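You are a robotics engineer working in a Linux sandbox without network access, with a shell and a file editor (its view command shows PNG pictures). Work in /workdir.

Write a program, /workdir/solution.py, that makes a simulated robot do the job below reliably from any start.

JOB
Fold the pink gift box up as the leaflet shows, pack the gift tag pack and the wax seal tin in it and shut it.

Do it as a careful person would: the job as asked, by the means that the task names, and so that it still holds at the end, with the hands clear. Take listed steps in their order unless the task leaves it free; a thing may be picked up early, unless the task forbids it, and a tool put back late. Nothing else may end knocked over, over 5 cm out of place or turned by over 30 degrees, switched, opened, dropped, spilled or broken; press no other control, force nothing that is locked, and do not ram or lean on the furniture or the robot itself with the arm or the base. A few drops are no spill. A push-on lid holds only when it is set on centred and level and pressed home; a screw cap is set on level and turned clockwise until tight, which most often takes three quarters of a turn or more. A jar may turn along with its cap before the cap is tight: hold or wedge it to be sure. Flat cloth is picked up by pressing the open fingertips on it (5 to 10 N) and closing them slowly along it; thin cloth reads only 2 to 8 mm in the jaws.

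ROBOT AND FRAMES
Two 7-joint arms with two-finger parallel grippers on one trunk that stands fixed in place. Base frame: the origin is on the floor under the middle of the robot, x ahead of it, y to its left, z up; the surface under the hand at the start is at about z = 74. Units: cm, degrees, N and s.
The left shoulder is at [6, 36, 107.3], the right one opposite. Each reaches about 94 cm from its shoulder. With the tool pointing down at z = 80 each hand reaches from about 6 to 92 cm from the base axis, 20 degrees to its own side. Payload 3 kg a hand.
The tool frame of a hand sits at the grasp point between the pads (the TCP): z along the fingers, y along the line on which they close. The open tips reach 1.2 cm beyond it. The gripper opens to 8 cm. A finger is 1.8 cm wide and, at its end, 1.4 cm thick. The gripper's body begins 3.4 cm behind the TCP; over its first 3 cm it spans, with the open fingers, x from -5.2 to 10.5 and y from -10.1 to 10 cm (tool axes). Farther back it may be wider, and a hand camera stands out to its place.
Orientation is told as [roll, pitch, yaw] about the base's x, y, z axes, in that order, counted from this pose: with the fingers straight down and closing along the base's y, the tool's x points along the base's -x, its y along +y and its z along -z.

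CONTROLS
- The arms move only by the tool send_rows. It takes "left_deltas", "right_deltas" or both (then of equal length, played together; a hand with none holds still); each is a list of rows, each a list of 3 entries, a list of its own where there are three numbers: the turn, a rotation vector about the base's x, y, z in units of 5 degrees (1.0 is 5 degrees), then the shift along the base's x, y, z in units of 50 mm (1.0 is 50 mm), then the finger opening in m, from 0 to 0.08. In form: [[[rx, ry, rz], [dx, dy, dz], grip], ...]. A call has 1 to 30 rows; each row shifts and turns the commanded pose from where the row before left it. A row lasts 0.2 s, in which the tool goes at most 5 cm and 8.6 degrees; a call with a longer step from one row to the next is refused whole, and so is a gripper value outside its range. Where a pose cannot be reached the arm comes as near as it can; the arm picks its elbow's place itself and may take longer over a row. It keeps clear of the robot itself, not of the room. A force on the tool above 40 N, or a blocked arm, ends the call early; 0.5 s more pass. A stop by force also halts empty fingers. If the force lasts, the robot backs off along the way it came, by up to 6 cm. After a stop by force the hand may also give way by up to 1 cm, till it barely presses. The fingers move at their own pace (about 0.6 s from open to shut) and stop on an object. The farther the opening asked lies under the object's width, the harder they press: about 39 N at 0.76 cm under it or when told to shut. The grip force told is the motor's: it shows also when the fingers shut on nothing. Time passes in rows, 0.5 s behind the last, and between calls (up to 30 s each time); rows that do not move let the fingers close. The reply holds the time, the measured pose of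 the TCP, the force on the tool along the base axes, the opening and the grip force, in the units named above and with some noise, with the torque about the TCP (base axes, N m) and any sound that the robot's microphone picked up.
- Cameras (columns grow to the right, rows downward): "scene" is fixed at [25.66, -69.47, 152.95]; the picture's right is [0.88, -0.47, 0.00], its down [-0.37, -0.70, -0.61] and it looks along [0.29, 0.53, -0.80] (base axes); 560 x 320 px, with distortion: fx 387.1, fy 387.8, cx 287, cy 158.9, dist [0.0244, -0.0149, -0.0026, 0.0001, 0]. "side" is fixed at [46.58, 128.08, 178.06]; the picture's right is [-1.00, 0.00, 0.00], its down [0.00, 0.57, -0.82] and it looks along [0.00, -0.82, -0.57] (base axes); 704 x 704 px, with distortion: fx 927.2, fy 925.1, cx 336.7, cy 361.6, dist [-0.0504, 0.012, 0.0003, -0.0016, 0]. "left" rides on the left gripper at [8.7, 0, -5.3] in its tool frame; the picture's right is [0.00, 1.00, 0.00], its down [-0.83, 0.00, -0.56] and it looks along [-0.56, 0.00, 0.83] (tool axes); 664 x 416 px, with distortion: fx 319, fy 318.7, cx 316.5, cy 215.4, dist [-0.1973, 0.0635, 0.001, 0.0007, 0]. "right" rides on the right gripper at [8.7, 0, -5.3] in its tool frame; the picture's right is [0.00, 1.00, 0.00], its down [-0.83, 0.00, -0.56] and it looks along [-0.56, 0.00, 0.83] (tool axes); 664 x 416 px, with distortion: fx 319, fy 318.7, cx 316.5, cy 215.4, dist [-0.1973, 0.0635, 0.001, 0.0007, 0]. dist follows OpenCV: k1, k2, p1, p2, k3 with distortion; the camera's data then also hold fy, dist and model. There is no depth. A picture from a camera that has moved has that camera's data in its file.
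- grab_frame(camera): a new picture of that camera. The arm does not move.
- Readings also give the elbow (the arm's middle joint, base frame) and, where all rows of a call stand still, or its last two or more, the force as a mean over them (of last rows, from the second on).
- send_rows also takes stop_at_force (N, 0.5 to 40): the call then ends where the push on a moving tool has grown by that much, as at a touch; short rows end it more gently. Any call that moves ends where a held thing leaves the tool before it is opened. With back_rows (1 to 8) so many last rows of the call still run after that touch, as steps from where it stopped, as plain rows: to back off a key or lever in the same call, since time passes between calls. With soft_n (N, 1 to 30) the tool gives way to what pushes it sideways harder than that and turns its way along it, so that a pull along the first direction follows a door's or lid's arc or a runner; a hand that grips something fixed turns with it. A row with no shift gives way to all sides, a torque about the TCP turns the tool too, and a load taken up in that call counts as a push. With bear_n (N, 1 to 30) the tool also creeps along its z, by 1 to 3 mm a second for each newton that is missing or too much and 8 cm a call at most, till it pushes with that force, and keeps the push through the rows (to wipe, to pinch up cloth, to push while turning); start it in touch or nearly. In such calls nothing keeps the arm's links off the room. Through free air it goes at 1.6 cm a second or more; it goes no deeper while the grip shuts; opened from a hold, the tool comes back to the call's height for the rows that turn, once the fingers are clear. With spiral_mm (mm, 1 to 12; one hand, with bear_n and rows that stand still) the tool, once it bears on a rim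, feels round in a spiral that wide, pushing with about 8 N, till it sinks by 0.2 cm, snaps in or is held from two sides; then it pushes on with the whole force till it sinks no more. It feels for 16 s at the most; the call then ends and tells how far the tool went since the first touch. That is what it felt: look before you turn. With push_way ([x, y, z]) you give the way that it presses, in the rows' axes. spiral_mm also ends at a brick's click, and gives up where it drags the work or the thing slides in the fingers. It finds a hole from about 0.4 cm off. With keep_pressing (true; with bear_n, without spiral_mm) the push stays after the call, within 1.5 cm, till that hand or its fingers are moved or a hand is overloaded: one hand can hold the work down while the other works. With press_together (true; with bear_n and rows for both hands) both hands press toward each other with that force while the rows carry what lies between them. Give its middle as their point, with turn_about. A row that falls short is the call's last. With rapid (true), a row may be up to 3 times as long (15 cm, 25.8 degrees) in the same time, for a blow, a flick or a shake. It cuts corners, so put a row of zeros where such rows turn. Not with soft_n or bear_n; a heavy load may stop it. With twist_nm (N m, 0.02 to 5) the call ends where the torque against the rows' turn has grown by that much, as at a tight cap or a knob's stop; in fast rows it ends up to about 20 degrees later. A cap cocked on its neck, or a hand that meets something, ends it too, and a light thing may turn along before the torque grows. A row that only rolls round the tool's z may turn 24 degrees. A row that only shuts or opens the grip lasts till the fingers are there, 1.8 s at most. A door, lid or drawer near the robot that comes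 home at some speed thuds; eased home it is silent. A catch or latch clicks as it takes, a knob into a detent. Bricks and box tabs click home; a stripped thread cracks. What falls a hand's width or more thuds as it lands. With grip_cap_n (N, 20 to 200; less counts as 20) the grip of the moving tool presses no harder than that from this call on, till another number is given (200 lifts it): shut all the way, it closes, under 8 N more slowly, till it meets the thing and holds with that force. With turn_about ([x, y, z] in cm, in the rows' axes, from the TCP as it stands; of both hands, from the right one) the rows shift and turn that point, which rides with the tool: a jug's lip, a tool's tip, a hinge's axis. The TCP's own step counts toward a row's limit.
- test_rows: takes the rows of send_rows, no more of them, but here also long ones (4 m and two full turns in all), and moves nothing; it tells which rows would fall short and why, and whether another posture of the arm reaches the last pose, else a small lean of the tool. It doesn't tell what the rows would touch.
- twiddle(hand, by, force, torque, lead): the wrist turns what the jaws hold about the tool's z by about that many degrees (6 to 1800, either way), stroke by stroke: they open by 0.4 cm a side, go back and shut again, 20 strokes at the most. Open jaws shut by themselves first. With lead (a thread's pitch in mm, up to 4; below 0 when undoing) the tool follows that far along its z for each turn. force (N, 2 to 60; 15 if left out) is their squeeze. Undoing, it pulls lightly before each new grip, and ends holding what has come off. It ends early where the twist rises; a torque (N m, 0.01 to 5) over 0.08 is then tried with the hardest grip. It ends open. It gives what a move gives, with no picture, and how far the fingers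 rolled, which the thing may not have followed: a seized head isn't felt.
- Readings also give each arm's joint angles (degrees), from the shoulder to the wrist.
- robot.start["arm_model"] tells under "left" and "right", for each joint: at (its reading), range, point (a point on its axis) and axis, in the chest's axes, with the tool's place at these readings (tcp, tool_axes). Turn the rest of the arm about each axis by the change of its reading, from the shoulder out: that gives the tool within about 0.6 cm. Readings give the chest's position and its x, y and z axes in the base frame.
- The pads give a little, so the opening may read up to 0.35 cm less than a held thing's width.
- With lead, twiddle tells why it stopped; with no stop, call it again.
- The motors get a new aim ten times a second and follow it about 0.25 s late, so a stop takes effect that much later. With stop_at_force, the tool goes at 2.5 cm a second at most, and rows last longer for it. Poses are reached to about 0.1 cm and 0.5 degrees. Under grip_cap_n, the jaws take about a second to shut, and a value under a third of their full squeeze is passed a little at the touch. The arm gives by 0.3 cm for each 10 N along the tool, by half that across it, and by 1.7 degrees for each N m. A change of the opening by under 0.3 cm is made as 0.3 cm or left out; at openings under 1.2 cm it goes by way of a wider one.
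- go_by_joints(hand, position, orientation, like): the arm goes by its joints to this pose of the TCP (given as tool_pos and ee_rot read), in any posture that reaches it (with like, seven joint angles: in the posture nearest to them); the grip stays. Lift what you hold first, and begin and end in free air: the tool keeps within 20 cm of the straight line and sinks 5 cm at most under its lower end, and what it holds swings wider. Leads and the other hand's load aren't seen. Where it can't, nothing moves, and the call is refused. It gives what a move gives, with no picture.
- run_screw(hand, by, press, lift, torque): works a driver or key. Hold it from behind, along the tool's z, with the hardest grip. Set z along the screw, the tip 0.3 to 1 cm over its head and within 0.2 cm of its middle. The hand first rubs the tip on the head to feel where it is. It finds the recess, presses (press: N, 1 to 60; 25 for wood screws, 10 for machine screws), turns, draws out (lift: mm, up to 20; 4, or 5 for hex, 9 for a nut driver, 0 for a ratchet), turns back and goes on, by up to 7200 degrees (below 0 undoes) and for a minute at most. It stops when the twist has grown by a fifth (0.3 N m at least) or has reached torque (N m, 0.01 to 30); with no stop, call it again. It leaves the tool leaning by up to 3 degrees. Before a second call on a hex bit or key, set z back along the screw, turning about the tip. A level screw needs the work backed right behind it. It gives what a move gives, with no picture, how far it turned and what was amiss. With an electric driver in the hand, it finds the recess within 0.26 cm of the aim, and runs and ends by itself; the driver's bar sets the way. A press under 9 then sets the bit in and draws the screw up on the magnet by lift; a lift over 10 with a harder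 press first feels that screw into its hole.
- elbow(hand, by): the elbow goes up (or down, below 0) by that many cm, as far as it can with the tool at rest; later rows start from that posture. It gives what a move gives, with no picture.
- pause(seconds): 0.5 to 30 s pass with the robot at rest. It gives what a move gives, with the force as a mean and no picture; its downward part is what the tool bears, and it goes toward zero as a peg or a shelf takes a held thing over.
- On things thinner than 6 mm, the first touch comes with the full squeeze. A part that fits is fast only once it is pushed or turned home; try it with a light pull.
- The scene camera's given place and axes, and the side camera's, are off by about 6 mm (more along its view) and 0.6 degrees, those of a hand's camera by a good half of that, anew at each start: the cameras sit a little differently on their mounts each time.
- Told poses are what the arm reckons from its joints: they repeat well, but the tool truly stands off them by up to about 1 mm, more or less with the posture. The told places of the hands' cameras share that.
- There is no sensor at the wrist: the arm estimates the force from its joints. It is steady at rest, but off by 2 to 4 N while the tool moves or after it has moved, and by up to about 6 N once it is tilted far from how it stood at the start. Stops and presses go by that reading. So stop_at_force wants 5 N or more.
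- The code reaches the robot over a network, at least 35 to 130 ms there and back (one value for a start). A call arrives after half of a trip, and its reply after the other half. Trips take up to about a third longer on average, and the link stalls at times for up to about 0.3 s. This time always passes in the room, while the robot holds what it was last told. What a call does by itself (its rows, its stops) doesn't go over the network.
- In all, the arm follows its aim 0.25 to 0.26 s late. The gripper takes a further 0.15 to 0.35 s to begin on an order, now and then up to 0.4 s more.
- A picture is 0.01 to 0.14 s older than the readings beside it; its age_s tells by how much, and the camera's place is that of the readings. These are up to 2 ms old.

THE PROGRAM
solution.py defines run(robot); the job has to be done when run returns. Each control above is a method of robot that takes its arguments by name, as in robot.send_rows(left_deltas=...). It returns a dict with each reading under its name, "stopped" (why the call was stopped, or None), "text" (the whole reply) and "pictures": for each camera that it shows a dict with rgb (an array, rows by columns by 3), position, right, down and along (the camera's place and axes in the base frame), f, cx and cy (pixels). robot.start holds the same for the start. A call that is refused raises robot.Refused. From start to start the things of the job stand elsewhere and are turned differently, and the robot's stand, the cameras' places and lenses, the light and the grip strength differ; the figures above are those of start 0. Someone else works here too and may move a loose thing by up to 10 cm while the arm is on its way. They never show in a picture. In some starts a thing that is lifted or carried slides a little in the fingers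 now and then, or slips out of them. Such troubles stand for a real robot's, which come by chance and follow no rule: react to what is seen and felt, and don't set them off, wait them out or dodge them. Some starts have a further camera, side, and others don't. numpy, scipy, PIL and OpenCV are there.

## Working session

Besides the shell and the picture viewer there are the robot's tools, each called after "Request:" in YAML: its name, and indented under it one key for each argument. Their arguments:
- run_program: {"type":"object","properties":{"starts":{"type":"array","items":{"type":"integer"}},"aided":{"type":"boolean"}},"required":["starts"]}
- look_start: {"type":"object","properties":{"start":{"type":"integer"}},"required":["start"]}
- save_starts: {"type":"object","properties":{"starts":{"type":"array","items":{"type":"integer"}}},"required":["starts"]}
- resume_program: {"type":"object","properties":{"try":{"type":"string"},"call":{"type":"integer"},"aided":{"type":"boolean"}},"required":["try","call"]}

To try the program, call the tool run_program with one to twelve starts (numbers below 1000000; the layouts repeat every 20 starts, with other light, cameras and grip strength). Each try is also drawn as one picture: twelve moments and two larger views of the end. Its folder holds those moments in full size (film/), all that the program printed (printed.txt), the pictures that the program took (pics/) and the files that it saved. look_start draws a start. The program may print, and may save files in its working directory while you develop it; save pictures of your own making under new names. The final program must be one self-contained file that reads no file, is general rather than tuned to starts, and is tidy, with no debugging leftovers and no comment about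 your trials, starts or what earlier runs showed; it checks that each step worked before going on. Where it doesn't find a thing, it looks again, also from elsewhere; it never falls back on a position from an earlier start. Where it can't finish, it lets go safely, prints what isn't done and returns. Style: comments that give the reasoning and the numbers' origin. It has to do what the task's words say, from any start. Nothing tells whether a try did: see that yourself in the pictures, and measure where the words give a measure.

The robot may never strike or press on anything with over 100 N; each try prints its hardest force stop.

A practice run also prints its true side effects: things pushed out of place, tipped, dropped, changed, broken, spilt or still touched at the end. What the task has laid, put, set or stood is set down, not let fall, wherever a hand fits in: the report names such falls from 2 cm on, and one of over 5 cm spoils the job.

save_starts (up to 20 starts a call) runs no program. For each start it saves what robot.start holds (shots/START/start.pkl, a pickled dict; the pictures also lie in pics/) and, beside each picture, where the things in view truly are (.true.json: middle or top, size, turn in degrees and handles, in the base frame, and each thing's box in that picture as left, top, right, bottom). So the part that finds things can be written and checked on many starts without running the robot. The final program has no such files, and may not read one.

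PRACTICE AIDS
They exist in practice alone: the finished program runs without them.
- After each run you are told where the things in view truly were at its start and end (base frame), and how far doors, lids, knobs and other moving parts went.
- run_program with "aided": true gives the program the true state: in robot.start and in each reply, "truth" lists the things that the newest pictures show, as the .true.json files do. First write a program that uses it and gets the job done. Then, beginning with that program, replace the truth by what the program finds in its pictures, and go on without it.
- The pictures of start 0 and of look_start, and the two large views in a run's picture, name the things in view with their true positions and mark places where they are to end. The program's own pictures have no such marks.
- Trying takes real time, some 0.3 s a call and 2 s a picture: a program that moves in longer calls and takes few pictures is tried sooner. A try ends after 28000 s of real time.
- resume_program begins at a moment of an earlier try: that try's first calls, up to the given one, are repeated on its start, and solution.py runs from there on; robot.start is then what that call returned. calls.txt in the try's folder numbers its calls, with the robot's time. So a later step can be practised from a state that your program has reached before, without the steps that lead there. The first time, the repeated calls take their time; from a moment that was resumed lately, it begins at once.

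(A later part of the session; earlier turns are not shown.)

View /workdir/tmp/o.png

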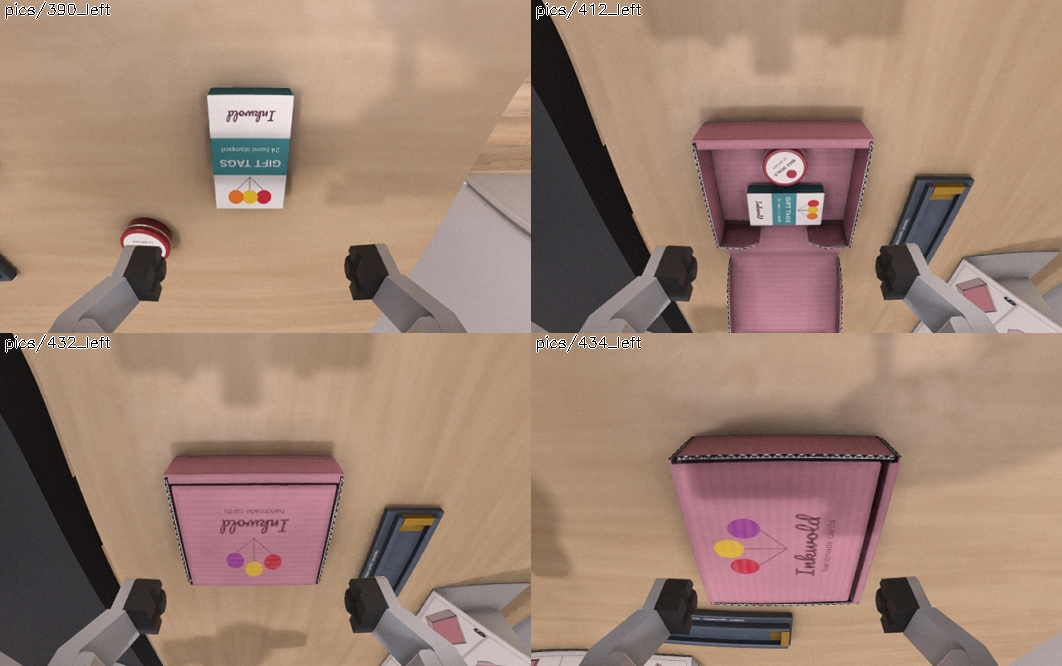

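Request:
run_program:
  starts: [280,281,282,283,284,285,286,287,288,289]

```text
start 280: the program ran to its end; ended at 692 s after 375 calls; force stops 0; side effects: none; picture: runs/136_start280/film.png
truly, at the start (base frame, cm): pink gift box middle [47.1, -14.0, 74.1], turned 153.0 degrees; gift tag pack middle [41.9, 14.2, 74.8], turned -21.0 degrees; pink gift box inside top [47.0, -14.2, 74.3], turned 153.0 degrees; wax seal tin middle [53.1, 13.1, 74.8], turned -76.0 degrees; pink gift box left side middle [56.3, -18.7, 74.1], turned to 0.0 degrees (shut 90.0, open 0.0); pink gift box left back ear middle [51.9, -27.4, 74.1], turned to 0.0 degrees (shut 90.0, open 0.0); iron type holder middle [69.0, 4.0, 75.0], turned -90.0 degrees; pink gift box inner wall middle [53.8, -0.8, 74.1], turned to 0.0 degrees (shut 90.0, open 0.0); pink gift box back wall middle [42.7, -22.8, 74.1], turned to -0.0 degrees (shut 90.0, open 0.0); pink gift box wall top middle [52.7, -3.0, 74.1], turned to -0.0 degrees (shut 90.0, open 0.0); pink gift box left front ear middle [60.8, -9.7, 74.1], turned to -0.0 degrees (shut 90.0, open 0.0); pink gift box left lid wing middle [46.7, -35.5, 74.1], turned to 0.0 degrees (shut 90.0, open 0.0); pink gift box right front ear middle [42.5, -0.4, 74.1], turned to -0.0 degrees (shut 90.0, open 0.0); pink gift box front wall middle [51.6, -5.2, 74.1], turned to -0.0 degrees (shut 90.0, open 0.0); pink gift box lid middle [38.5, -31.1, 74.1], turned to 0.0 degrees (shut 90.0, open 0.0); pink gift box right side middle [37.9, -9.4, 74.1], turned to 0.0 degrees (shut 90.0, open 0.0)
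truly, at the end (base frame, cm): pink gift box middle [47.0, 17.3, 74.1], turned -178.0 degrees; gift tag pack middle [47.0, 14.1, 75.1], turned 92.0 degrees; pink gift box inside top [47.0, 17.1, 74.3], turned -178.0 degrees; wax seal tin middle [46.8, 20.2, 75.1], turned -119.0 degrees; pink gift box lid middle [47.0, 16.6, 78.3], turned to 93.8 degrees (shut 90.0, open 0.0); pink gift box right lid wing middle [39.3, 16.6, 76.7], turned to 91.6 degrees (shut 90.0, open 0.0); pink gift box wall top middle [46.7, 24.7, 78.5], turned to 77.5 degrees (shut 90.0, open 0.0); pink gift box right side middle [38.8, 17.0, 76.3], turned to 89.3 degrees (shut 90.0, open 0.0); pink gift box right back ear middle [41.5, 9.8, 76.3], turned to 89.3 degrees (shut 90.0, open 0.0); pink gift box right front ear middle [41.3, 24.5, 76.3], turned to 89.5 degrees (shut 90.0, open 0.0); pink gift box lid flap middle [46.7, 23.8, 76.5], turned to 85.7 degrees (shut 90.0, open 0.0); pink gift box inner wall middle [46.7, 24.3, 76.5], turned to 101.3 degrees (shut 90.0, open 0.0); pink gift box back wall middle [47.2, 9.5, 76.3], turned to 87.1 degrees (shut 90.0, open 0.0); pink gift box front wall middle [46.7, 25.0, 76.3], turned to 89.5 degrees (shut 90.0, open 0.0); pink gift box left lid wing middle [54.6, 17.1, 76.7], turned to 91.9 degrees (shut 90.0, open 0.0); pink gift box left front ear middle [52.2, 24.8, 76.3], turned to 89.5 degrees (shut 90.0, open 0.0)
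truly, parts that move: pink gift box left side turns from 90 (shut) to 0 (open) degrees: 0 at the start, -0.1 to 148.5 on the way, 89.3 at the end; pink gift box left back ear turns from 90 (shut) to 0 (open) degrees: 0 at the start, -36 to 156 on the way, 89.2 at the end; pink gift box inner wall turns from 90 (shut) to 0 (open) degrees: 0 at the start, 0 to 130.6 on the way, 101.3 at the end; pink gift box back wall turns from 90 (shut) to 0 (open) degrees: -0 at the start, -0.7 to 90.6 on the way, 87.1 at the end; pink gift box wall top turns from 90 (shut) to 0 (open) degrees: -0 at the start, -0 to 80.5 on the way, 77.5 at the end; pink gift box left front ear turns from 90 (shut) to 0 (open) degrees: -0 at the start, -36 to 156.2 on the way, 89.5 at the end; pink gift box left lid wing turns from 90 (shut) to 0 (open) degrees: 0 at the start, 0 to 162.2 on the way, 91.9 at the end; pink gift box right front ear turns from 90 (shut) to 0 (open) degrees: -0 at the start, -50.3 to 159.3 on the way, 89.5 at the end
setting the wax seal tin aside: the jaws do not hold the wax seal tin across
The box is folded, packed and shut.

start 281: the program ran to its end; ended at 701 s after 368 calls; force stops 0; side effects: none; picture: runs/136_start281/film.png
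truly, at the start (base frame, cm): pink gift box middle [45.2, -22.3, 74.1], turned 146.0 degrees; gift tag pack middle [35.2, 12.3, 74.8], turned 152.0 degrees; pink gift box inside top [45.1, -22.4, 74.3], turned 146.0 degrees; wax seal tin middle [52.4, 8.7, 74.8], turned -114.0 degrees; pink gift box left side middle [53.7, -28.1, 74.1], turned to 0.0 degrees (shut 90.0, open 0.0); pink gift box left back ear middle [48.3, -36.1, 74.1], turned to 0.0 degrees (shut 90.0, open 0.0); iron type holder middle [64.0, 4.0, 75.0], turned -90.0 degrees; pink gift box left front ear middle [59.3, -19.7, 74.1], turned to -0.0 degrees (shut 90.0, open 0.0); roller handle middle [64.0, -46.1, 76.5], turned -90.0 degrees; pink gift box back wall middle [39.7, -30.4, 74.1], turned to -0.0 degrees (shut 90.0, open 0.0); pink gift box left lid wing middle [42.1, -43.6, 74.1], turned to 0.0 degrees (shut 90.0, open 0.0); pink gift box front wall middle [50.7, -14.1, 74.1], turned to -0.0 degrees (shut 90.0, open 0.0); pink gift box wall top middle [52.1, -12.1, 74.1], turned to -0.0 degrees (shut 90.0, open 0.0); pink gift box lid middle [34.5, -38.1, 74.1], turned to 0.0 degrees (shut 90.0, open 0.0); pink gift box inner wall middle [53.5, -10.0, 74.1], turned to 0.0 degrees (shut 90.0, open 0.0); gift box leaflet middle [84.7, -21.1, 87.3], turned -102.0 degrees
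truly, at the end (base frame, cm): pink gift box middle [43.5, 17.9, 74.1], turned -179.0 degrees; gift tag pack middle [43.8, 15.0, 75.1], turned -88.0 degrees; pink gift box inside top [43.5, 17.8, 74.3], turned -179.0 degrees; wax seal tin middle [43.5, 21.1, 75.1], turned -166.0 degrees; pink gift box lid middle [43.5, 17.2, 78.4], turned to 93.3 degrees (shut 90.0, open 0.0); pink gift box right lid wing middle [35.8, 17.4, 76.8], turned to 92.3 degrees (shut 90.0, open 0.0); pink gift box wall top middle [43.3, 25.3, 78.5], turned to 78.6 degrees (shut 90.0, open 0.0); pink gift box right side middle [35.3, 17.8, 76.3], turned to 89.2 degrees (shut 90.0, open 0.0); pink gift box right back ear middle [37.8, 10.5, 76.3], turned to 89.5 degrees (shut 90.0, open 0.0); pink gift box right front ear middle [37.9, 25.2, 76.3], turned to 89.5 degrees (shut 90.0, open 0.0); pink gift box lid flap middle [43.3, 24.5, 76.6], turned to 86.2 degrees (shut 90.0, open 0.0); pink gift box inner wall middle [43.3, 24.9, 76.5], turned to 100.3 degrees (shut 90.0, open 0.0); pink gift box back wall middle [43.6, 10.2, 76.3], turned to 87.1 degrees (shut 90.0, open 0.0); pink gift box front wall middle [43.3, 25.6, 76.3], turned to 89.4 degrees (shut 90.0, open 0.0); pink gift box left lid wing middle [51.1, 17.6, 76.8], turned to 92.2 degrees (shut 90.0, open 0.0); pink gift box left front ear middle [48.8, 25.4, 76.3], turned to 89.6 degrees (shut 90.0, open 0.0)
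truly, parts that move: pink gift box left side turns from 90 (shut) to 0 (open) degrees: 0 at the start, -0.1 to 151.1 on the way, 89.8 at the end; pink gift box left back ear turns from 90 (shut) to 0 (open) degrees: 0 at the start, -45.9 to 157.6 on the way, 88.5 at the end; pink gift box left front ear turns from 90 (shut) to 0 (open) degrees: -0 at the start, -46 to 155.6 on the way, 89.6 at the end; pink gift box back wall turns from 90 (shut) to 0 (open) degrees: -0 at the start, -0.7 to 90.6 on the way, 87.1 at the end; pink gift box left lid wing turns from 90 (shut) to 0 (open) degrees: 0 at the start, 0 to 162.3 on the way, 92.2 at the end; pink gift box front wall turns from 90 (shut) to 0 (open) degrees: -0 at the start, -0 to 90.8 on the way, 89.4 at the end; pink gift box wall top turns from 90 (shut) to 0 (open) degrees: -0 at the start, -0 to 80.9 on the way, 78.6 at the end; pink gift box lid turns from 90 (shut) to 0 (open) degrees: 0 at the start, -0.3 to 93.3 on the way, 93.3 at the end
setting the wax seal tin aside: the jaws do not hold the wax seal tin across
The box is folded, packed and shut.

start 282: the program ran to its end; ended at 674 s after 370 calls; force stops 0; side effects: none; picture: runs/136_start282/film.png
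truly, at the start (base frame, cm): pink gift box middle [43.5, -8.1, 74.1], turned 158.0 degrees; gift tag pack middle [35.5, 17.5, 74.8], turned -108.0 degrees; pink gift box inside top [43.4, -8.3, 74.3], turned 158.0 degrees; wax seal tin middle [49.1, 16.9, 74.8], turned -91.0 degrees; pink gift box inner wall middle [49.1, 5.6, 74.1], turned to 0.0 degrees (shut 90.0, open 0.0); pink gift box wall top middle [48.1, 3.3, 74.1], turned to -0.0 degrees (shut 90.0, open 0.0); pink gift box right front ear middle [37.7, 5.1, 74.1], turned to -0.0 degrees (shut 90.0, open 0.0); iron type holder middle [64.0, 9.0, 75.0], turned -90.0 degrees; pink gift box front wall middle [47.2, 1.0, 74.1], turned to -0.0 degrees (shut 90.0, open 0.0); gift box leaflet middle [87.7, -15.3, 87.3], turned -100.0 degrees; pink gift box left side middle [53.0, -12.0, 74.1], turned to 0.0 degrees (shut 90.0, open 0.0); pink gift box left back ear middle [49.3, -21.0, 74.1], turned to 0.0 degrees (shut 90.0, open 0.0); pink gift box left front ear middle [56.8, -2.7, 74.1], turned to -0.0 degrees (shut 90.0, open 0.0); roller handle middle [64.0, -41.1, 76.5], turned -90.0 degrees; pink gift box left lid wing middle [44.7, -29.6, 74.1], turned to 0.0 degrees (shut 90.0, open 0.0); pink gift box right side middle [33.9, -4.2, 74.1], turned to 0.0 degrees (shut 90.0, open 0.0)
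truly, at the end (base frame, cm): pink gift box middle [43.3, 18.1, 74.1], turned -179.0 degrees; gift tag pack middle [43.5, 14.9, 75.1], turned -90.0 degrees; pink gift box inside top [43.3, 17.9, 74.3], turned -179.0 degrees; wax seal tin middle [43.2, 21.2, 75.1], turned -134.0 degrees; pink gift box lid middle [43.3, 17.4, 78.4], turned to 93.4 degrees (shut 90.0, open 0.0); pink gift box right lid wing middle [35.6, 17.6, 76.7], turned to 91.3 degrees (shut 90.0, open 0.0); pink gift box wall top middle [43.2, 25.4, 78.5], turned to 77.0 degrees (shut 90.0, open 0.0); pink gift box right side middle [35.1, 18.0, 76.3], turned to 89.2 degrees (shut 90.0, open 0.0); pink gift box right back ear middle [37.6, 10.7, 76.3], turned to 89.3 degrees (shut 90.0, open 0.0); pink gift box right front ear middle [37.7, 25.4, 76.3], turned to 89.5 degrees (shut 90.0, open 0.0); pink gift box lid flap middle [43.2, 24.6, 76.6], turned to 86.1 degrees (shut 90.0, open 0.0); pink gift box inner wall middle [43.2, 25.1, 76.5], turned to 101.8 degrees (shut 90.0, open 0.0); pink gift box front wall middle [43.2, 25.8, 76.3], turned to 89.5 degrees (shut 90.0, open 0.0); pink gift box back wall middle [43.3, 10.3, 76.3], turned to 87.1 degrees (shut 90.0, open 0.0); pink gift box left lid wing middle [50.9, 17.7, 76.7], turned to 92.1 degrees (shut 90.0, open 0.0); pink gift box left front ear middle [48.6, 25.5, 76.3], turned to 89.6 degrees (shut 90.0, open 0.0)
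truly, parts that move: pink gift box inner wall turns from 90 (shut) to 0 (open) degrees: 0 at the start, 0 to 131.1 on the way, 101.8 at the end; pink gift box wall top turns from 90 (shut) to 0 (open) degrees: -0 at the start, -0 to 80.1 on the way, 77 at the end; pink gift box right front ear turns from 90 (shut) to 0 (open) degrees: -0 at the start, -53.4 to 159.6 on the way, 89.5 at the end; pink gift box front wall turns from 90 (shut) to 0 (open) degrees: -0 at the start, -0.1 to 90.9 on the way, 89.5 at the end; pink gift box left side turns from 90 (shut) to 0 (open) degrees: 0 at the start, 0 to 148.5 on the way, 89.5 at the end; pink gift box left back ear turns from 90 (shut) to 0 (open) degrees: 0 at the start, -35.6 to 156.7 on the way, 88.4 at the end; pink gift box left front ear turns from 90 (shut) to 0 (open) degrees: -0 at the start, -35.6 to 156.6 on the way, 89.6 at the end; pink gift box left lid wing turns from 90 (shut) to 0 (open) degrees: 0 at the start, 0 to 162.2 on the way, 92.1 at the end
The box is folded, packed and shut.

start 283: the program ran to its end; ended at 647 s after 351 calls; force stops 0; side effects: none; picture: runs/136_start283/film.png
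truly, at the start (base frame, cm): pink gift box middle [45.1, -11.9, 74.1], turned 178.0 degrees; gift tag pack middle [39.4, 16.8, 74.8], turned 87.0 degrees; pink gift box inside top [45.1, -12.0, 74.3], turned 178.0 degrees; wax seal tin middle [49.1, 17.7, 74.8], turned -77.0 degrees; iron type holder middle [64.0, 9.0, 75.0], turned -90.0 degrees; pink gift box left side middle [55.4, -12.2, 74.1], turned to 0.0 degrees (shut 90.0, open 0.0); pink gift box left back ear middle [55.1, -22.0, 74.1], turned to 0.0 degrees (shut 90.0, open 0.0); pink gift box back wall middle [44.8, -21.7, 74.1], turned to -0.0 degrees (shut 90.0, open 0.0); pink gift box left front ear middle [55.7, -2.2, 74.1], turned to -0.0 degrees (shut 90.0, open 0.0); pink gift box left lid wing middle [53.8, -31.6, 74.1], turned to 0.0 degrees (shut 90.0, open 0.0); pink gift box front wall middle [45.4, -2.0, 74.1], turned to -0.0 degrees (shut 90.0, open 0.0); pink gift box lid middle [44.5, -31.0, 74.1], turned to 0.0 degrees (shut 90.0, open 0.0); pink gift box wall top middle [45.5, 0.4, 74.1], turned to -0.0 degrees (shut 90.0, open 0.0); pink gift box inner wall middle [45.6, 2.9, 74.1], turned to 0.0 degrees (shut 90.0, open 0.0); pink gift box right side middle [34.8, -11.5, 74.1], turned to 0.0 degrees (shut 90.0, open 0.0); pink gift box right back ear middle [34.5, -21.3, 74.1], turned to 0.0 degrees (shut 90.0, open 0.0)
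truly, at the end (base frame, cm): pink gift box middle [43.3, 17.9, 74.1], turned -179.0 degrees; gift tag pack middle [43.5, 14.8, 75.1], turned 91.0 degrees; pink gift box inside top [43.3, 17.7, 74.3], turned -179.0 degrees; wax seal tin middle [43.3, 20.9, 75.1], turned -121.0 degrees; pink gift box lid middle [43.3, 17.1, 78.3], turned to 94.1 degrees (shut 90.0, open 0.0); pink gift box right lid wing middle [35.7, 17.3, 76.7], turned to 91.8 degrees (shut 90.0, open 0.0); pink gift box wall top middle [43.2, 25.2, 78.5], turned to 78.4 degrees (shut 90.0, open 0.0); pink gift box right side middle [35.1, 17.8, 76.3], turned to 89.6 degrees (shut 90.0, open 0.0); pink gift box right front ear middle [37.8, 25.1, 76.3], turned to 89.6 degrees (shut 90.0, open 0.0); pink gift box right back ear middle [37.7, 10.4, 76.3], turned to 89.3 degrees (shut 90.0, open 0.0); pink gift box lid flap middle [43.2, 24.4, 76.4], turned to 85.5 degrees (shut 90.0, open 0.0); pink gift box inner wall middle [43.2, 24.8, 76.5], turned to 100.5 degrees (shut 90.0, open 0.0); pink gift box front wall middle [43.2, 25.5, 76.3], turned to 89.5 degrees (shut 90.0, open 0.0); pink gift box back wall middle [43.4, 10.1, 76.3], turned to 87.2 degrees (shut 90.0, open 0.0); pink gift box left lid wing middle [51.0, 17.5, 76.7], turned to 91.1 degrees (shut 90.0, open 0.0); pink gift box left front ear middle [48.7, 25.3, 76.3], turned to 89.6 degrees (shut 90.0, open 0.0)
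truly, parts that move: pink gift box left side turns from 90 (shut) to 0 (open) degrees: 0 at the start, -0.1 to 150.8 on the way, 89.7 at the end; pink gift box left back ear turns from 90 (shut) to 0 (open) degrees: 0 at the start, -45 to 160.9 on the way, 91.4 at the end; pink gift box back wall turns from 90 (shut) to 0 (open) degrees: -0 at the start, -0.6 to 90.6 on the way, 87.2 at the end; pink gift box left front ear turns from 90 (shut) to 0 (open) degrees: -0 at the start, -45 to 155.8 on the way, 89.6 at the end; pink gift box left lid wing turns from 90 (shut) to 0 (open) degrees: 0 at the start, 0 to 160.7 on the way, 91.1 at the end; pink gift box front wall turns from 90 (shut) to 0 (open) degrees: -0 at the start, -0 to 90.9 on the way, 89.5 at the end; pink gift box lid turns from 90 (shut) to 0 (open) degrees: 0 at the start, -0.3 to 94.1 on the way, 94.1 at the end; pink gift box wall top turns from 90 (shut) to 0 (open) degrees: -0 at the start, -0 to 81 on the way, 78.4 at the end
The box is folded, packed and shut.

start 284: the program ran to its end; ended at 733 s after 380 calls; force stops 0; side effects: none; picture: runs/136_start284/film.png
truly, at the start (base frame, cm): pink gift box middle [47.8, -7.8, 74.1], turned -180.0 degrees; gift tag pack middle [37.2, 15.1, 74.8], turned -24.0 degrees; pink gift box inside top [47.8, -8.0, 74.3], turned -180.0 degrees; wax seal tin middle [51.5, 15.2, 74.8], turned -75.0 degrees; pink gift box back wall middle [47.8, -17.6, 74.1], turned to -0.0 degrees (shut 90.0, open 0.0); pink gift box lid middle [47.9, -26.9, 74.1], turned to 0.0 degrees (shut 90.0, open 0.0); pink gift box left back ear middle [58.1, -17.5, 74.1], turned to 0.0 degrees (shut 90.0, open 0.0); pink gift box right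 back ear middle [37.5, -17.6, 74.1], turned to 0.0 degrees (shut 90.0, open 0.0); pink gift box left lid wing middle [57.2, -27.1, 74.1], turned to 0.0 degrees (shut 90.0, open 0.0); pink gift box right lid wing middle [38.6, -27.3, 74.1], turned to 0.0 degrees (shut 90.0, open 0.0); pink gift box left side middle [58.1, -7.7, 74.1], turned to 0.0 degrees (shut 90.0, open 0.0); pink gift box right side middle [37.4, -7.9, 74.1], turned to 0.0 degrees (shut 90.0, open 0.0); pink gift box lid flap middle [48.0, -35.8, 74.1], turned to 0.0 degrees (shut 90.0, open 0.0); pink gift box front wall middle [47.7, 2.0, 74.1], turned to -0.0 degrees (shut 90.0, open 0.0); pink gift box left front ear middle [58.0, 2.3, 74.1], turned to -0.0 degrees (shut 90.0, open 0.0); pink gift box wall top middle [47.7, 4.5, 74.1], turned to -0.0 degrees (shut 90.0, open 0.0)
truly, at the end (base frame, cm): pink gift box middle [47.0, 17.2, 74.1], turned -179.0 degrees; gift tag pack middle [47.1, 14.1, 75.1], turned 90.0 degrees; pink gift box inside top [47.0, 17.0, 74.3], turned -179.0 degrees; wax seal tin middle [47.1, 20.3, 75.1], turned -118.0 degrees; pink gift box lid middle [47.1, 16.5, 78.3], turned to 93.7 degrees (shut 90.0, open 0.0); pink gift box right lid wing middle [39.4, 16.6, 76.7], turned to 92.1 degrees (shut 90.0, open 0.0); pink gift box wall top middle [46.9, 24.6, 78.5], turned to 78.1 degrees (shut 90.0, open 0.0); pink gift box right side middle [38.9, 17.1, 76.3], turned to 89.2 degrees (shut 90.0, open 0.0); pink gift box right front ear middle [41.4, 24.4, 76.3], turned to 89.5 degrees (shut 90.0, open 0.0); pink gift box right back ear middle [41.5, 9.8, 76.3], turned to 89.6 degrees (shut 90.0, open 0.0); pink gift box lid flap middle [46.9, 23.7, 76.5],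 turned to 85.9 degrees (shut 90.0, open 0.0); pink gift box inner wall middle [46.9, 24.2, 76.5], turned to 100.8 degrees (shut 90.0, open 0.0); pink gift box front wall middle [46.9, 24.9, 76.3], turned to 89.5 degrees (shut 90.0, open 0.0); pink gift box back wall middle [47.2, 9.5, 76.3], turned to 87.1 degrees (shut 90.0, open 0.0); pink gift box left lid wing middle [54.7, 16.9, 76.7], turned to 92.6 degrees (shut 90.0, open 0.0); pink gift box left front ear middle [52.3, 24.7, 76.3], turned to 89.5 degrees (shut 90.0, open 0.0)
truly, parts that move: pink gift box back wall turns from 90 (shut) to 0 (open) degrees: -0 at the start, -0.7 to 90.6 on the way, 87.1 at the end; pink gift box lid turns from 90 (shut) to 0 (open) degrees: 0 at the start, -0.3 to 93.7 on the way, 93.7 at the end; pink gift box left back ear turns from 90 (shut) to 0 (open) degrees: 0 at the start, -37.9 to 155 on the way, 87.7 at the end; pink gift box right back ear turns from 90 (shut) to 0 (open) degrees: 0 at the start, -52 to 157.2 on the way, 89.6 at the end; pink gift box left lid wing turns from 90 (shut) to 0 (open) degrees: 0 at the start, 0 to 163.4 on the way, 92.6 at the end; pink gift box right lid wing turns from 90 (shut) to 0 (open) degrees: 0 at the start, -0.1 to 162.2 on the way, 92.1 at the end; pink gift box left side turns from 90 (shut) to 0 (open) degrees: 0 at the start, 0 to 149 on the way, 89.5 at the end; pink gift box right side turns from 90 (shut) to 0 (open) degrees: 0 at the start, 0 to 152.6 on the way, 89.2 at the end
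setting the gift tag pack aside: a finger met something on its way down to the gift tag pack
The box is folded, packed and shut.

start 285: the program ran to its end; ended at 678 s after 354 calls; force stops 0; side effects: none; picture: runs/136_start285/film.png
truly, at the start (base frame, cm): pink gift box middle [42.5, -16.6, 74.1], turned -159.0 degrees; gift tag pack middle [35.5, 13.8, 74.8], turned 104.0 degrees; pink gift box inside top [42.6, -16.8, 74.3], turned -159.0 degrees; wax seal tin middle [50.1, 14.2, 74.8], turned -73.0 degrees; pink gift box left lid wing middle [58.2, -31.4, 74.1], turned to 0.0 degrees (shut 90.0, open 0.0); roller handle middle [64.0, -41.1, 76.5], turned -90.0 degrees; pink gift box lid middle [49.4, -34.5, 74.1], turned to 0.0 degrees (shut 90.0, open 0.0); pink gift box lid flap middle [52.5, -42.8, 74.1], turned to 0.0 degrees (shut 90.0, open 0.0); pink gift box left back ear middle [55.6, -22.1, 74.1], turned to 0.0 degrees (shut 90.0, open 0.0); iron type holder middle [64.0, 9.0, 75.0], turned -90.0 degrees; pink gift box back wall middle [46.1, -25.8, 74.1], turned to -0.0 degrees (shut 90.0, open 0.0); pink gift box right lid wing middle [40.8, -38.1, 74.1], turned to 0.0 degrees (shut 90.0, open 0.0); pink gift box left side middle [52.2, -13.0, 74.1], turned to 0.0 degrees (shut 90.0, open 0.0); pink gift box right back ear middle [36.4, -29.4, 74.1], turned to 0.0 degrees (shut 90.0, open 0.0); pink gift box left front ear middle [48.6, -3.6, 74.1], turned to -0.0 degrees (shut 90.0, open 0.0); pink gift box inner wall middle [37.3, -2.9, 74.1], turned to 0.0 degrees (shut 90.0, open 0.0)
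truly, at the end (base frame, cm): pink gift box middle [43.4, 18.1, 74.1], turned -179.0 degrees; gift tag pack middle [43.3, 14.9, 75.1], turned 90.0 degrees; wax seal tin middle [43.3, 21.0, 75.1], turned -117.0 degrees; pink gift box lid middle [43.4, 17.4, 78.3], turned to 93.6 degrees (shut 90.0, open 0.0); pink gift box right lid wing middle [35.8, 17.6, 76.7], turned to 92.6 degrees (shut 90.0, open 0.0); pink gift box wall top middle [43.3, 25.5, 78.5], turned to 78.0 degrees (shut 90.0, open 0.0); pink gift box right side middle [35.2, 18.0, 76.3], turned to 89.2 degrees (shut 90.0, open 0.0); pink gift box right back ear middle [37.7, 10.7, 76.3], turned to 89.4 degrees (shut 90.0, open 0.0); pink gift box right front ear middle [37.8, 25.4, 76.3], turned to 89.5 degrees (shut 90.0, open 0.0); pink gift box lid flap middle [43.3, 24.7, 76.5], turned to 85.9 degrees (shut 90.0, open 0.0); pink gift box inner wall middle [43.3, 25.1, 76.5], turned to 100.9 degrees (shut 90.0, open 0.0); pink gift box back wall middle [43.5, 10.4, 76.3], turned to 87.1 degrees (shut 90.0, open 0.0); pink gift box front wall middle [43.3, 25.8, 76.3], turned to 89.5 degrees (shut 90.0, open 0.0); pink gift box left lid wing middle [51.1, 17.8, 76.7], turned to 91.6 degrees (shut 90.0, open 0.0); pink gift box left front ear middle [48.8, 25.5, 76.3], turned to 89.5 degrees (shut 90.0, open 0.0); pink gift box left back ear middle [49.2, 10.9, 76.3], turned to 89.3 degrees (shut 90.0, open 0.0)
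truly, parts that move: pink gift box left lid wing turns from 90 (shut) to 0 (open) degrees: 0 at the start, 0 to 160.8 on the way, 91.6 at the end; pink gift box lid turns from 90 (shut) to 0 (open) degrees: 0 at the start, -0.3 to 93.6 on the way, 93.6 at the end; pink gift box lid flap turns from 90 (shut) to 0 (open) degrees: 0 at the start, -0.1 to 121.5 on the way, 85.9 at the end; pink gift box left back ear turns from 90 (shut) to 0 (open) degrees: 0 at the start, -43.8 to 155.1 on the way, 89.3 at the end; pink gift box back wall turns from 90 (shut) to 0 (open) degrees: -0 at the start, -0.6 to 90.6 on the way, 87.1 at the end; pink gift box right lid wing turns from 90 (shut) to 0 (open) degrees: 0 at the start, 0 to 163 on the way, 92.6 at the end; pink gift box left side turns from 90 (shut) to 0 (open) degrees: 0 at the start, 0 to 150.5 on the way, 89.3 at the end; pink gift box right back ear turns from 90 (shut) to 0 (open) degrees: 0 at the start, -59.1 to 155.3 on the way, 89.4 at the end
The box is folded, packed and shut.

start 286: the program ran to its end; ended at 698 s after 360 calls; force stops 0; side effects: none; picture: runs/136_start286/film.png
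truly, at the start (base frame, cm): pink gift box middle [51.6, -13.3, 74.1], turned 155.0 degrees; gift tag pack middle [41.9, 16.3, 74.8], turned -102.0 degrees; pink gift box inside top [51.5, -13.4, 74.3], turned 155.0 degrees; wax seal tin middle [59.3, 20.2, 74.8], turned -105.0 degrees; pink gift box left side middle [60.9, -17.6, 74.1], turned to 0.0 degrees (shut 90.0, open 0.0); pink gift box left back ear middle [56.8, -26.4, 74.1], turned to 0.0 degrees (shut 90.0, open 0.0); pink gift box left front ear middle [65.1, -8.5, 74.1], turned to -0.0 degrees (shut 90.0, open 0.0); pink gift box back wall middle [47.5, -22.2, 74.1], turned to -0.0 degrees (shut 90.0, open 0.0); pink gift box front wall middle [55.7, -4.3, 74.1], turned to -0.0 degrees (shut 90.0, open 0.0); pink gift box wall top middle [56.7, -2.1, 74.1], turned to -0.0 degrees (shut 90.0, open 0.0); pink gift box inner wall middle [57.8, 0.1, 74.1], turned to 0.0 degrees (shut 90.0, open 0.0); pink gift box left lid wing middle [51.9, -34.8, 74.1], turned to 0.0 degrees (shut 90.0, open 0.0); pink gift box right side middle [42.2, -8.9, 74.1], turned to 0.0 degrees (shut 90.0, open 0.0); pink gift box lid middle [43.6, -30.6, 74.1], turned to 0.0 degrees (shut 90.0, open 0.0); pink gift box right back ear middle [38.1, -17.8, 74.1], turned to 0.0 degrees (shut 90.0, open 0.0); pink gift box right front ear middle [46.4, 0.2, 74.1], turned to -0.0 degrees (shut 90.0, open 0.0)
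truly, at the end (base frame, cm): pink gift box middle [47.2, 17.8, 74.1], turned -179.0 degrees; gift tag pack middle [47.4, 14.6, 75.1], turned -89.0 degrees; pink gift box inside top [47.2, 17.7, 74.3], turned -179.0 degrees; wax seal tin middle [47.2, 21.1, 75.1], turned -149.0 degrees; pink gift box lid middle [47.2, 17.1, 78.4], turned to 93.2 degrees (shut 90.0, open 0.0); pink gift box right lid wing middle [39.5, 17.2, 76.8], turned to 92.6 degrees (shut 90.0, open 0.0); pink gift box wall top middle [47.0, 25.2, 78.5], turned to 78.0 degrees (shut 90.0, open 0.0); pink gift box right side middle [39.0, 17.6, 76.3], turned to 89.1 degrees (shut 90.0, open 0.0); pink gift box right back ear middle [41.6, 10.3, 76.3], turned to 89.3 degrees (shut 90.0, open 0.0); pink gift box right front ear middle [41.5, 25.0, 76.3], turned to 89.5 degrees (shut 90.0, open 0.0); pink gift box lid flap middle [47.0, 24.3, 76.7], turned to 86.3 degrees (shut 90.0, open 0.0); pink gift box inner wall middle [47.0, 24.8, 76.5], turned to 100.8 degrees (shut 90.0, open 0.0); pink gift box back wall middle [47.3, 10.1, 76.3], turned to 87.1 degrees (shut 90.0, open 0.0); pink gift box front wall middle [47.0, 25.5, 76.3], turned to 89.5 degrees (shut 90.0, open 0.0); pink gift box left lid wing middle [54.8, 17.5, 76.8], turned to 92.4 degrees (shut 90.0, open 0.0); pink gift box left front ear middle [52.5, 25.3, 76.3], turned to 89.5 degrees (shut 90.0, open 0.0)
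truly, parts that move: pink gift box left side turns from 90 (shut) to 0 (open) degrees: 0 at the start, -0.1 to 148.7 on the way, 89.3 at the end; pink gift box left back ear turns from 90 (shut) to 0 (open) degrees: 0 at the start, -36.5 to 157.9 on the way, 89 at the end; pink gift box left front ear turns from 90 (shut) to 0 (open) degrees: -0 at the start, -36.5 to 158.3 on the way, 89.5 at the end; pink gift box back wall turns from 90 (shut) to 0 (open) degrees: -0 at the start, -0.6 to 90.6 on the way, 87.1 at the end; pink gift box front wall turns from 90 (shut) to 0 (open) degrees: -0 at the start, -0 to 90.9 on the way, 89.5 at the end; pink gift box wall top turns from 90 (shut) to 0 (open) degrees: -0 at the start, -0 to 80.9 on the way, 78 at the end; pink gift box inner wall turns from 90 (shut) to 0 (open) degrees: 0 at the start, 0 to 129.6 on the way, 100.8 at the end; pink gift box left lid wing turns from 90 (shut) to 0 (open) degrees: 0 at the start, 0 to 162.1 on the way, 92.4 at the end
The box is folded, packed and shut.

start 287: the program ran to its end; ended at 697 s after 380 calls; force stops 0; side effects: none; picture: runs/136_start287/film.png
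truly, at the start (base frame, cm): pink gift box middle [42.8, -18.6, 74.1], turned 158.0 degrees; gift tag pack middle [37.2, 13.9, 74.8], turned 80.0 degrees; pink gift box inside top [42.8, -18.7, 74.3], turned 158.0 degrees; wax seal tin middle [50.8, 11.3, 74.8], turned -96.0 degrees; pink gift box left back ear middle [48.8, -31.5, 74.1], turned to 0.0 degrees (shut 90.0, open 0.0); iron type holder middle [64.0, 4.0, 75.0], turned -90.0 degrees; pink gift box left side middle [52.4, -22.4, 74.1], turned to 0.0 degrees (shut 90.0, open 0.0); roller handle middle [64.0, -46.1, 76.5], turned -90.0 degrees; pink gift box left lid wing middle [44.3, -40.1, 74.1], turned to 0.0 degrees (shut 90.0, open 0.0); gift box leaflet middle [82.0, -22.4, 87.3], turned -96.0 degrees; pink gift box inner wall middle [48.3, -4.9, 74.1], turned to 0.0 degrees (shut 90.0, open 0.0); pink gift box wall top middle [47.4, -7.2, 74.1], turned to -0.0 degrees (shut 90.0, open 0.0); pink gift box back wall middle [39.2, -27.7, 74.1], turned to -0.0 degrees (shut 90.0, open 0.0); pink gift box left front ear middle [56.1, -13.1, 74.1], turned to -0.0 degrees (shut 90.0, open 0.0); pink gift box front wall middle [46.5, -9.5, 74.1], turned to -0.0 degrees (shut 90.0, open 0.0); pink gift box lid middle [35.7, -36.3, 74.1], turned to 0.0 degrees (shut 90.0, open 0.0)
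truly, at the end (base frame, cm): pink gift box middle [43.7, 17.8, 74.1], turned -180.0 degrees; gift tag pack middle [43.6, 14.5, 75.1], turned 90.0 degrees; pink gift box inside top [43.7, 17.6, 74.3], turned -180.0 degrees; wax seal tin middle [43.8, 20.8, 75.1], turned -141.0 degrees; pink gift box lid middle [43.7, 17.1, 78.3], turned to 94.1 degrees (shut 90.0, open 0.0); pink gift box right lid wing middle [36.1, 17.3, 76.7], turned to 92.1 degrees (shut 90.0, open 0.0); pink gift box wall top middle [43.7, 25.1, 78.5], turned to 78.5 degrees (shut 90.0, open 0.0); pink gift box right side middle [35.6, 17.7, 76.3], turned to 89.4 degrees (shut 90.0, open 0.0); pink gift box right back ear middle [38.0, 10.4, 76.3], turned to 89.3 degrees (shut 90.0, open 0.0); pink gift box right front ear middle [38.2, 25.1, 76.3], turned to 89.5 degrees (shut 90.0, open 0.0); pink gift box lid flap middle [43.7, 24.3, 76.4], turned to 85.5 degrees (shut 90.0, open 0.0); pink gift box inner wall middle [43.7, 24.7, 76.5], turned to 100.4 degrees (shut 90.0, open 0.0); pink gift box back wall middle [43.8, 10.0, 76.3], turned to 87.2 degrees (shut 90.0, open 0.0); pink gift box front wall middle [43.7, 25.5, 76.3], turned to 89.4 degrees (shut 90.0, open 0.0); pink gift box left lid wing middle [51.4, 17.3, 76.7], turned to 92.4 degrees (shut 90.0, open 0.0); pink gift box left front ear middle [49.2, 25.1, 76.3], turned to 89.6 degrees (shut 90.0, open 0.0)
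truly, parts that move: pink gift box left back ear turns from 90 (shut) to 0 (open) degrees: 0 at the start, -48.3 to 156.4 on the way, 88.2 at the end; pink gift box left side turns from 90 (shut) to 0 (open) degrees: 0 at the start, -0.1 to 151.7 on the way, 89.7 at the end; pink gift box left lid wing turns from 90 (shut) to 0 (open) degrees: 0 at the start, 0 to 162.1 on the way, 92.4 at the end; pink gift box inner wall turns from 90 (shut) to 0 (open) degrees: 0 at the start, 0 to 127.5 on the way, 100.4 at the end; pink gift box wall top turns from 90 (shut) to 0 (open) degrees: -0 at the start, -0 to 80.3 on the way, 78.5 at the end; pink gift box back wall turns from 90 (shut) to 0 (open) degrees: -0 at the start, -0.7 to 90.6 on the way, 87.2 at the end; pink gift box left front ear turns from 90 (shut) to 0 (open) degrees: -0 at the start, -48.3 to 156.3 on the way, 89.6 at the end; pink gift box front wall turns from 90 (shut) to 0 (open) degrees: -0 at the start, -0 to 90.8 on the way, 89.4 at the end
The box is folded, packed and shut.

start 288: the program ran to its end; ended at 761 s after 385 calls; force stops 0; side effects: none; picture: runs/136_start288/film.png
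truly, at the start (base frame, cm): pink gift box middle [44.4, -26.2, 74.1], turned -112.0 degrees; gift tag pack middle [38.7, 4.5, 74.8], turned 169.0 degrees; pink gift box inside top [44.6, -26.3, 74.3], turned -112.0 degrees; wax seal tin middle [51.9, 3.9, 74.8], turned -116.0 degrees; pink gift box right back ear middle [49.6, -39.4, 74.1], turned to 0.0 degrees (shut 90.0, open 0.0); pink gift box back wall middle [53.5, -29.9, 74.1], turned to -0.0 degrees (shut 90.0, open 0.0); pink gift box right side middle [40.6, -35.8, 74.1], turned to 0.0 degrees (shut 90.0, open 0.0); pink gift box right lid wing middle [58.9, -42.1, 74.1], turned to 0.0 degrees (shut 90.0, open 0.0); pink gift box lid middle [62.2, -33.4, 74.1], turned to 0.0 degrees (shut 90.0, open 0.0); pink gift box left back ear middle [57.3, -20.3, 74.1], turned to 0.0 degrees (shut 90.0, open 0.0); pink gift box left side middle [48.2, -16.7, 74.1], turned to 0.0 degrees (shut 90.0, open 0.0); pink gift box left lid wing middle [65.9, -24.8, 74.1], turned to 0.0 degrees (shut 90.0, open 0.0); pink gift box right front ear middle [31.3, -32.1, 74.1], turned to -0.0 degrees (shut 90.0, open 0.0); pink gift box front wall middle [35.3, -22.6, 74.1], turned to -0.0 degrees (shut 90.0, open 0.0); pink gift box lid flap middle [70.4, -36.6, 74.1], turned to 0.0 degrees (shut 90.0, open 0.0); pink gift box left front ear middle [38.9, -13.0, 74.1], turned to -0.0 degrees (shut 90.0, open 0.0)
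truly, at the end (base frame, cm): pink gift box middle [43.3, 18.4, 74.1], turned -179.0 degrees; gift tag pack middle [43.6, 15.2, 75.1], turned -89.0 degrees; pink gift box inside top [43.3, 18.3, 74.3], turned -179.0 degrees; wax seal tin middle [43.3, 21.3, 75.1], turned -162.0 degrees; pink gift box lid middle [43.3, 17.7, 78.4], turned to 93.5 degrees (shut 90.0, open 0.0); pink gift box right lid wing middle [35.7, 17.8, 76.7], turned to 92.0 degrees (shut 90.0, open 0.0); pink gift box wall top middle [43.2, 25.8, 78.5], turned to 78.0 degrees (shut 90.0, open 0.0); pink gift box right side middle [35.1, 18.3, 76.3], turned to 89.2 degrees (shut 90.0, open 0.0); pink gift box right front ear middle [37.7, 25.7, 76.3], turned to 89.5 degrees (shut 90.0, open 0.0); pink gift box right back ear middle [37.7, 11.0, 76.3], turned to 89.5 degrees (shut 90.0, open 0.0); pink gift box lid flap middle [43.2, 25.0, 76.6], turned to 86.0 degrees (shut 90.0, open 0.0); pink gift box inner wall middle [43.2, 25.4, 76.5], turned to 100.8 degrees (shut 90.0, open 0.0); pink gift box front wall middle [43.2, 26.1, 76.3], turned to 89.5 degrees (shut 90.0, open 0.0); pink gift box back wall middle [43.5, 10.7, 76.3], turned to 87.1 degrees (shut 90.0, open 0.0); pink gift box left lid wing middle [51.0, 18.1, 76.7], turned to 92.1 degrees (shut 90.0, open 0.0); pink gift box left front ear middle [48.6, 25.9, 76.3], turned to 89.5 degrees (shut 90.0, open 0.0)
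truly, parts that move: pink gift box right back ear turns from 90 (shut) to 0 (open) degrees: 0 at the start, -59.3 to 157.7 on the way, 89.5 at the end; pink gift box back wall turns from 90 (shut) to 0 (open) degrees: -0 at the start, -0.7 to 90.6 on the way, 87.1 at the end; pink gift box right side turns from 90 (shut) to 0 (open) degrees: 0 at the start, -0.1 to 154.7 on the way, 89.2 at the end; pink gift box right lid wing turns from 90 (shut) to 0 (open) degrees: 0 at the start, 0 to 161.7 on the way, 92 at the end; pink gift box lid turns from 90 (shut) to 0 (open) degrees: 0 at the start, -0.3 to 93.5 on the way, 93.5 at the end; pink gift box left back ear turns from 90 (shut) to 0 (open) degrees: 0 at the start, -36.3 to 155.4 on the way, 87.9 at the end; pink gift box left side turns from 90 (shut) to 0 (open) degrees: 0 at the start, 0 to 148.6 on the way, 89.2 at the end; pink gift box left lid wing turns from 90 (shut) to 0 (open) degrees: 0 at the start, 0 to 161.8 on the way, 92.1 at the end
folding the front wall up: the edge slipped off the finger
packing the wax seal tin: the jaws do not hold the wax seal tin across
The box is folded, packed and shut.

start 289: the program ran to its end; ended at 663 s after 357 calls; force stops 0; side effects: none; picture: runs/136_start289/film.png
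truly, at the start (base frame, cm): pink gift box middle [47.7, -13.7, 74.1], turned -176.0 degrees; gift tag pack middle [35.3, 15.5, 74.8], turned 158.0 degrees; pink gift box inside top [47.7, -13.9, 74.3], turned -176.0 degrees; wax seal tin middle [52.0, 14.3, 74.8], turned -109.0 degrees; iron type holder middle [64.0, 4.0, 75.0], turned -90.0 degrees; pink gift box back wall middle [48.3, -23.5, 74.1], turned to -0.0 degrees (shut 90.0, open 0.0); pink gift box inner wall middle [46.6, 1.0, 74.1], turned to 0.0 degrees (shut 90.0, open 0.0); pink gift box lid middle [49.0, -32.8, 74.1], turned to 0.0 degrees (shut 90.0, open 0.0); pink gift box left back ear middle [58.6, -22.8, 74.1], turned to 0.0 degrees (shut 90.0, open 0.0); pink gift box right back ear middle [38.1, -24.2, 74.1], turned to 0.0 degrees (shut 90.0, open 0.0); pink gift box wall top middle [46.8, -1.4, 74.1], turned to -0.0 degrees (shut 90.0, open 0.0); pink gift box left lid wing middle [58.3, -32.4, 74.1], turned to 0.0 degrees (shut 90.0, open 0.0); pink gift box left front ear middle [57.2, -3.0, 74.1], turned to -0.0 degrees (shut 90.0, open 0.0); pink gift box left side middle [58.0, -13.0, 74.1], turned to 0.0 degrees (shut 90.0, open 0.0); pink gift box right lid wing middle [39.7, -33.7, 74.1], turned to 0.0 degrees (shut 90.0, open 0.0); pink gift box right side middle [37.4, -14.4, 74.1], turned to 0.0 degrees (shut 90.0, open 0.0)
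truly, at the end (base frame, cm): pink gift box middle [43.4, 17.8, 74.1], turned -179.0 degrees; gift tag pack middle [43.6, 14.6, 75.1], turned -89.0 degrees; pink gift box inside top [43.4, 17.6, 74.3], turned -179.0 degrees; wax seal tin middle [43.4, 20.8, 75.1], turned -152.0 degrees; pink gift box lid middle [43.4, 17.1, 78.4], turned to 93.5 degrees (shut 90.0, open 0.0); pink gift box right lid wing middle [35.7, 17.2, 76.7], turned to 92.0 degrees (shut 90.0, open 0.0); pink gift box wall top middle [43.3, 25.1, 78.5], turned to 77.5 degrees (shut 90.0, open 0.0); pink gift box right side middle [35.2, 17.7, 76.3], turned to 89.2 degrees (shut 90.0, open 0.0); pink gift box right front ear middle [37.8, 25.0, 76.3], turned to 89.5 degrees (shut 90.0, open 0.0); pink gift box right back ear middle [37.7, 10.3, 76.3], turned to 89.3 degrees (shut 90.0, open 0.0); pink gift box lid flap middle [43.3, 24.3, 76.6], turned to 86.0 degrees (shut 90.0, open 0.0); pink gift box inner wall middle [43.3, 24.7, 76.5], turned to 101.3 degrees (shut 90.0, open 0.0); pink gift box front wall middle [43.3, 25.4, 76.3], turned to 89.5 degrees (shut 90.0, open 0.0); pink gift box back wall middle [43.5, 10.0, 76.3], turned to 87.1 degrees (shut 90.0, open 0.0); pink gift box left lid wing middle [51.0, 17.4, 76.7], turned to 91.1 degrees (shut 90.0, open 0.0); pink gift box left front ear middle [48.7, 25.2, 76.3], turned to 89.5 degrees (shut 90.0, open 0.0)
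truly, parts that move: pink gift box back wall turns from 90 (shut) to 0 (open) degrees: -0 at the start, -0.7 to 90.6 on the way, 87.1 at the end; pink gift box inner wall turns from 90 (shut) to 0 (open) degrees: 0 at the start, 0 to 133.6 on the way, 101.3 at the end; pink gift box lid turns from 90 (shut) to 0 (open) degrees: 0 at the start, -0.3 to 93.5 on the way, 93.5 at the end; pink gift box left back ear turns from 90 (shut) to 0 (open) degrees: 0 at the start, -47 to 156.8 on the way, 88.2 at the end; pink gift box right back ear turns from 90 (shut) to 0 (open) degrees: 0 at the start, -53.2 to 157.9 on the way, 89.3 at the end; pink gift box wall top turns from 90 (shut) to 0 (open) degrees: -0 at the start, -0 to 80.6 on the way, 77.5 at the end; pink gift box left lid wing turns from 90 (shut) to 0 (open) degrees: 0 at the start, 0 to 160.4 on the way, 91.1 at the end; pink gift box left front ear turns from 90 (shut) to 0 (open) degrees: -0 at the start, -47.1 to 155.3 on the way, 89.5 at the end
The box is folded, packed and shut.
```

```bash
cd /workdir && cmp solution.py old/final_v5.py && cmp solution.py runs/136_start289/solution.py && echo same; grep -n -i -E "open\(|pickle|truth|debug|imwrite|start [0-9]|trial|earlier run|TODO" solution.py; python - <<'E'
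import ast,re,glob,cv2,numpy as np
src=open('solution.py').read(); t=ast.parse(src)
names=[n.name for n in ast.walk(t) if isinstance(n,(ast.FunctionDef,ast.ClassDef))]+[x.id for n in t.body if isinstance(n,ast.Assign) for tg in n.targets for x in ast.walk(tg) if isinstance(x,ast.Name)]
print('unused:',[n for n in set(names) if len(re.findall(r'\b'+n+r'\b',src))<2 and not n.startswith('__')])
rows=[]
for s in range(280,290):
    p=sorted(glob.glob(f'runs/136_start{s}/pics/*_left.png'))
    col=[cv2.imread(p[k])[90:416,170:500] for k in (-3,-2)]
    im=cv2.resize(np.vstack(col),None,fx=.62,fy=.62,interpolation=cv2.INTER_AREA); cv2.putText(im,str(s),(4,16),0,.55,(0,0,0),2); rows.append(im)
cv2.imwrite('tmp/o.png',np.vstack([np.hstack(rows[:5]),np.hstack(rows[5:])]))
E
for s in 135_start270 135_start275 135_start277 135_start278 136_start280 136_start281 136_start284 136_start288; do echo $s $(ls runs/$s/pics | grep png | sed 's/_left.png/L/;s/_right.png/R/' | grep -v -E "scene|side" | tr '\n' ' '); done
```

```text
same
unused: ['run']
135_start270 000L 000R 006L 007R 011L 014L 016L 022L 037L 041L 052L 058L 059R 082L 083R 105L 106R 122L 123R 137L 138R 152L 153R 173L 202L 215L 222L 233L 269L 288L 298L 324L 335L 350L 391L 393R 408L 411L 420L 423L 433L 453L 455L
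135_start275 000L 000R 006L 007R 011L 013L 016L 021L 033L 037L 048L 053L 054R 079L 080R 095L 096R 117L 147L 159L 166L 178L 217L 236L 245L 272L 283L 298L 338L 340R 355L 358L 366L 369L 372L 382L 385L 394L 414L 417L
135_start277 000L 000R 006L 007R 011L 014L 016L 023L 034L 038L 049L 055L 056R 081L 082R 095L 097R 117L 148L 162L 168L 180L 234L 253L 262L 288L 299L 314L 356L 358R 373L 376L 383L 387L 390L 399L 402L 412L 432L 434L
135_start278 000L 000R 006L 007R 011L 014L 016L 022L 034L 038L 050L 054L 055R 078L 079R 094L 095R 116L 146L 160L 167L 179L 222L 242L 251L 280L 291L 307L 347L 349R 364L 367L 375L 379L 382L 391L 394L 404L 424L 426L
136_start280 000L 000R 006L 007R 012L 015L 017L 023L 034L 038L 048L 051L 063L 068L 069R 094L 095R 108L 109R 130L 161L 173L 180L 194L 231L 251L 260L 287L 299L 314L 356L 358R 374L 377L 387L 390L 399L 420L 423L
136_start281 000L 000R 006L 007R 011L 014L 017L 023L 035L 039L 048L 052L 064L 067L 068R 092L 093R 109L 110R 131L 160L 174L 181L 192L 228L 248L 256L 282L 293L 308L 349L 352R 366L 370L 379L 382L 393L 414L 416L
136_start284 000L 000R 006L 007R 011L 014L 016L 022L 029L 033L 044L 048L 059L 063L 064R 087L 088R 103L 104R 126L 155L 170L 177L 188L 225L 246L 254L 281L 292L 307L 346L 349R 365L 381L 384L 393L 397L 406L 426L 428L
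136_start288 000L 000R 006L 007R 011L 014L 016L 022L 034L 038L 050L 055L 056R 080L 081R 096L 097R 117L 148L 162L 167L 181L 187L 199L 233L 253L 261L 288L 301L 316L 357L 360R 374L 377L 387L 390L 398L 402L 411L 431L 433L
```

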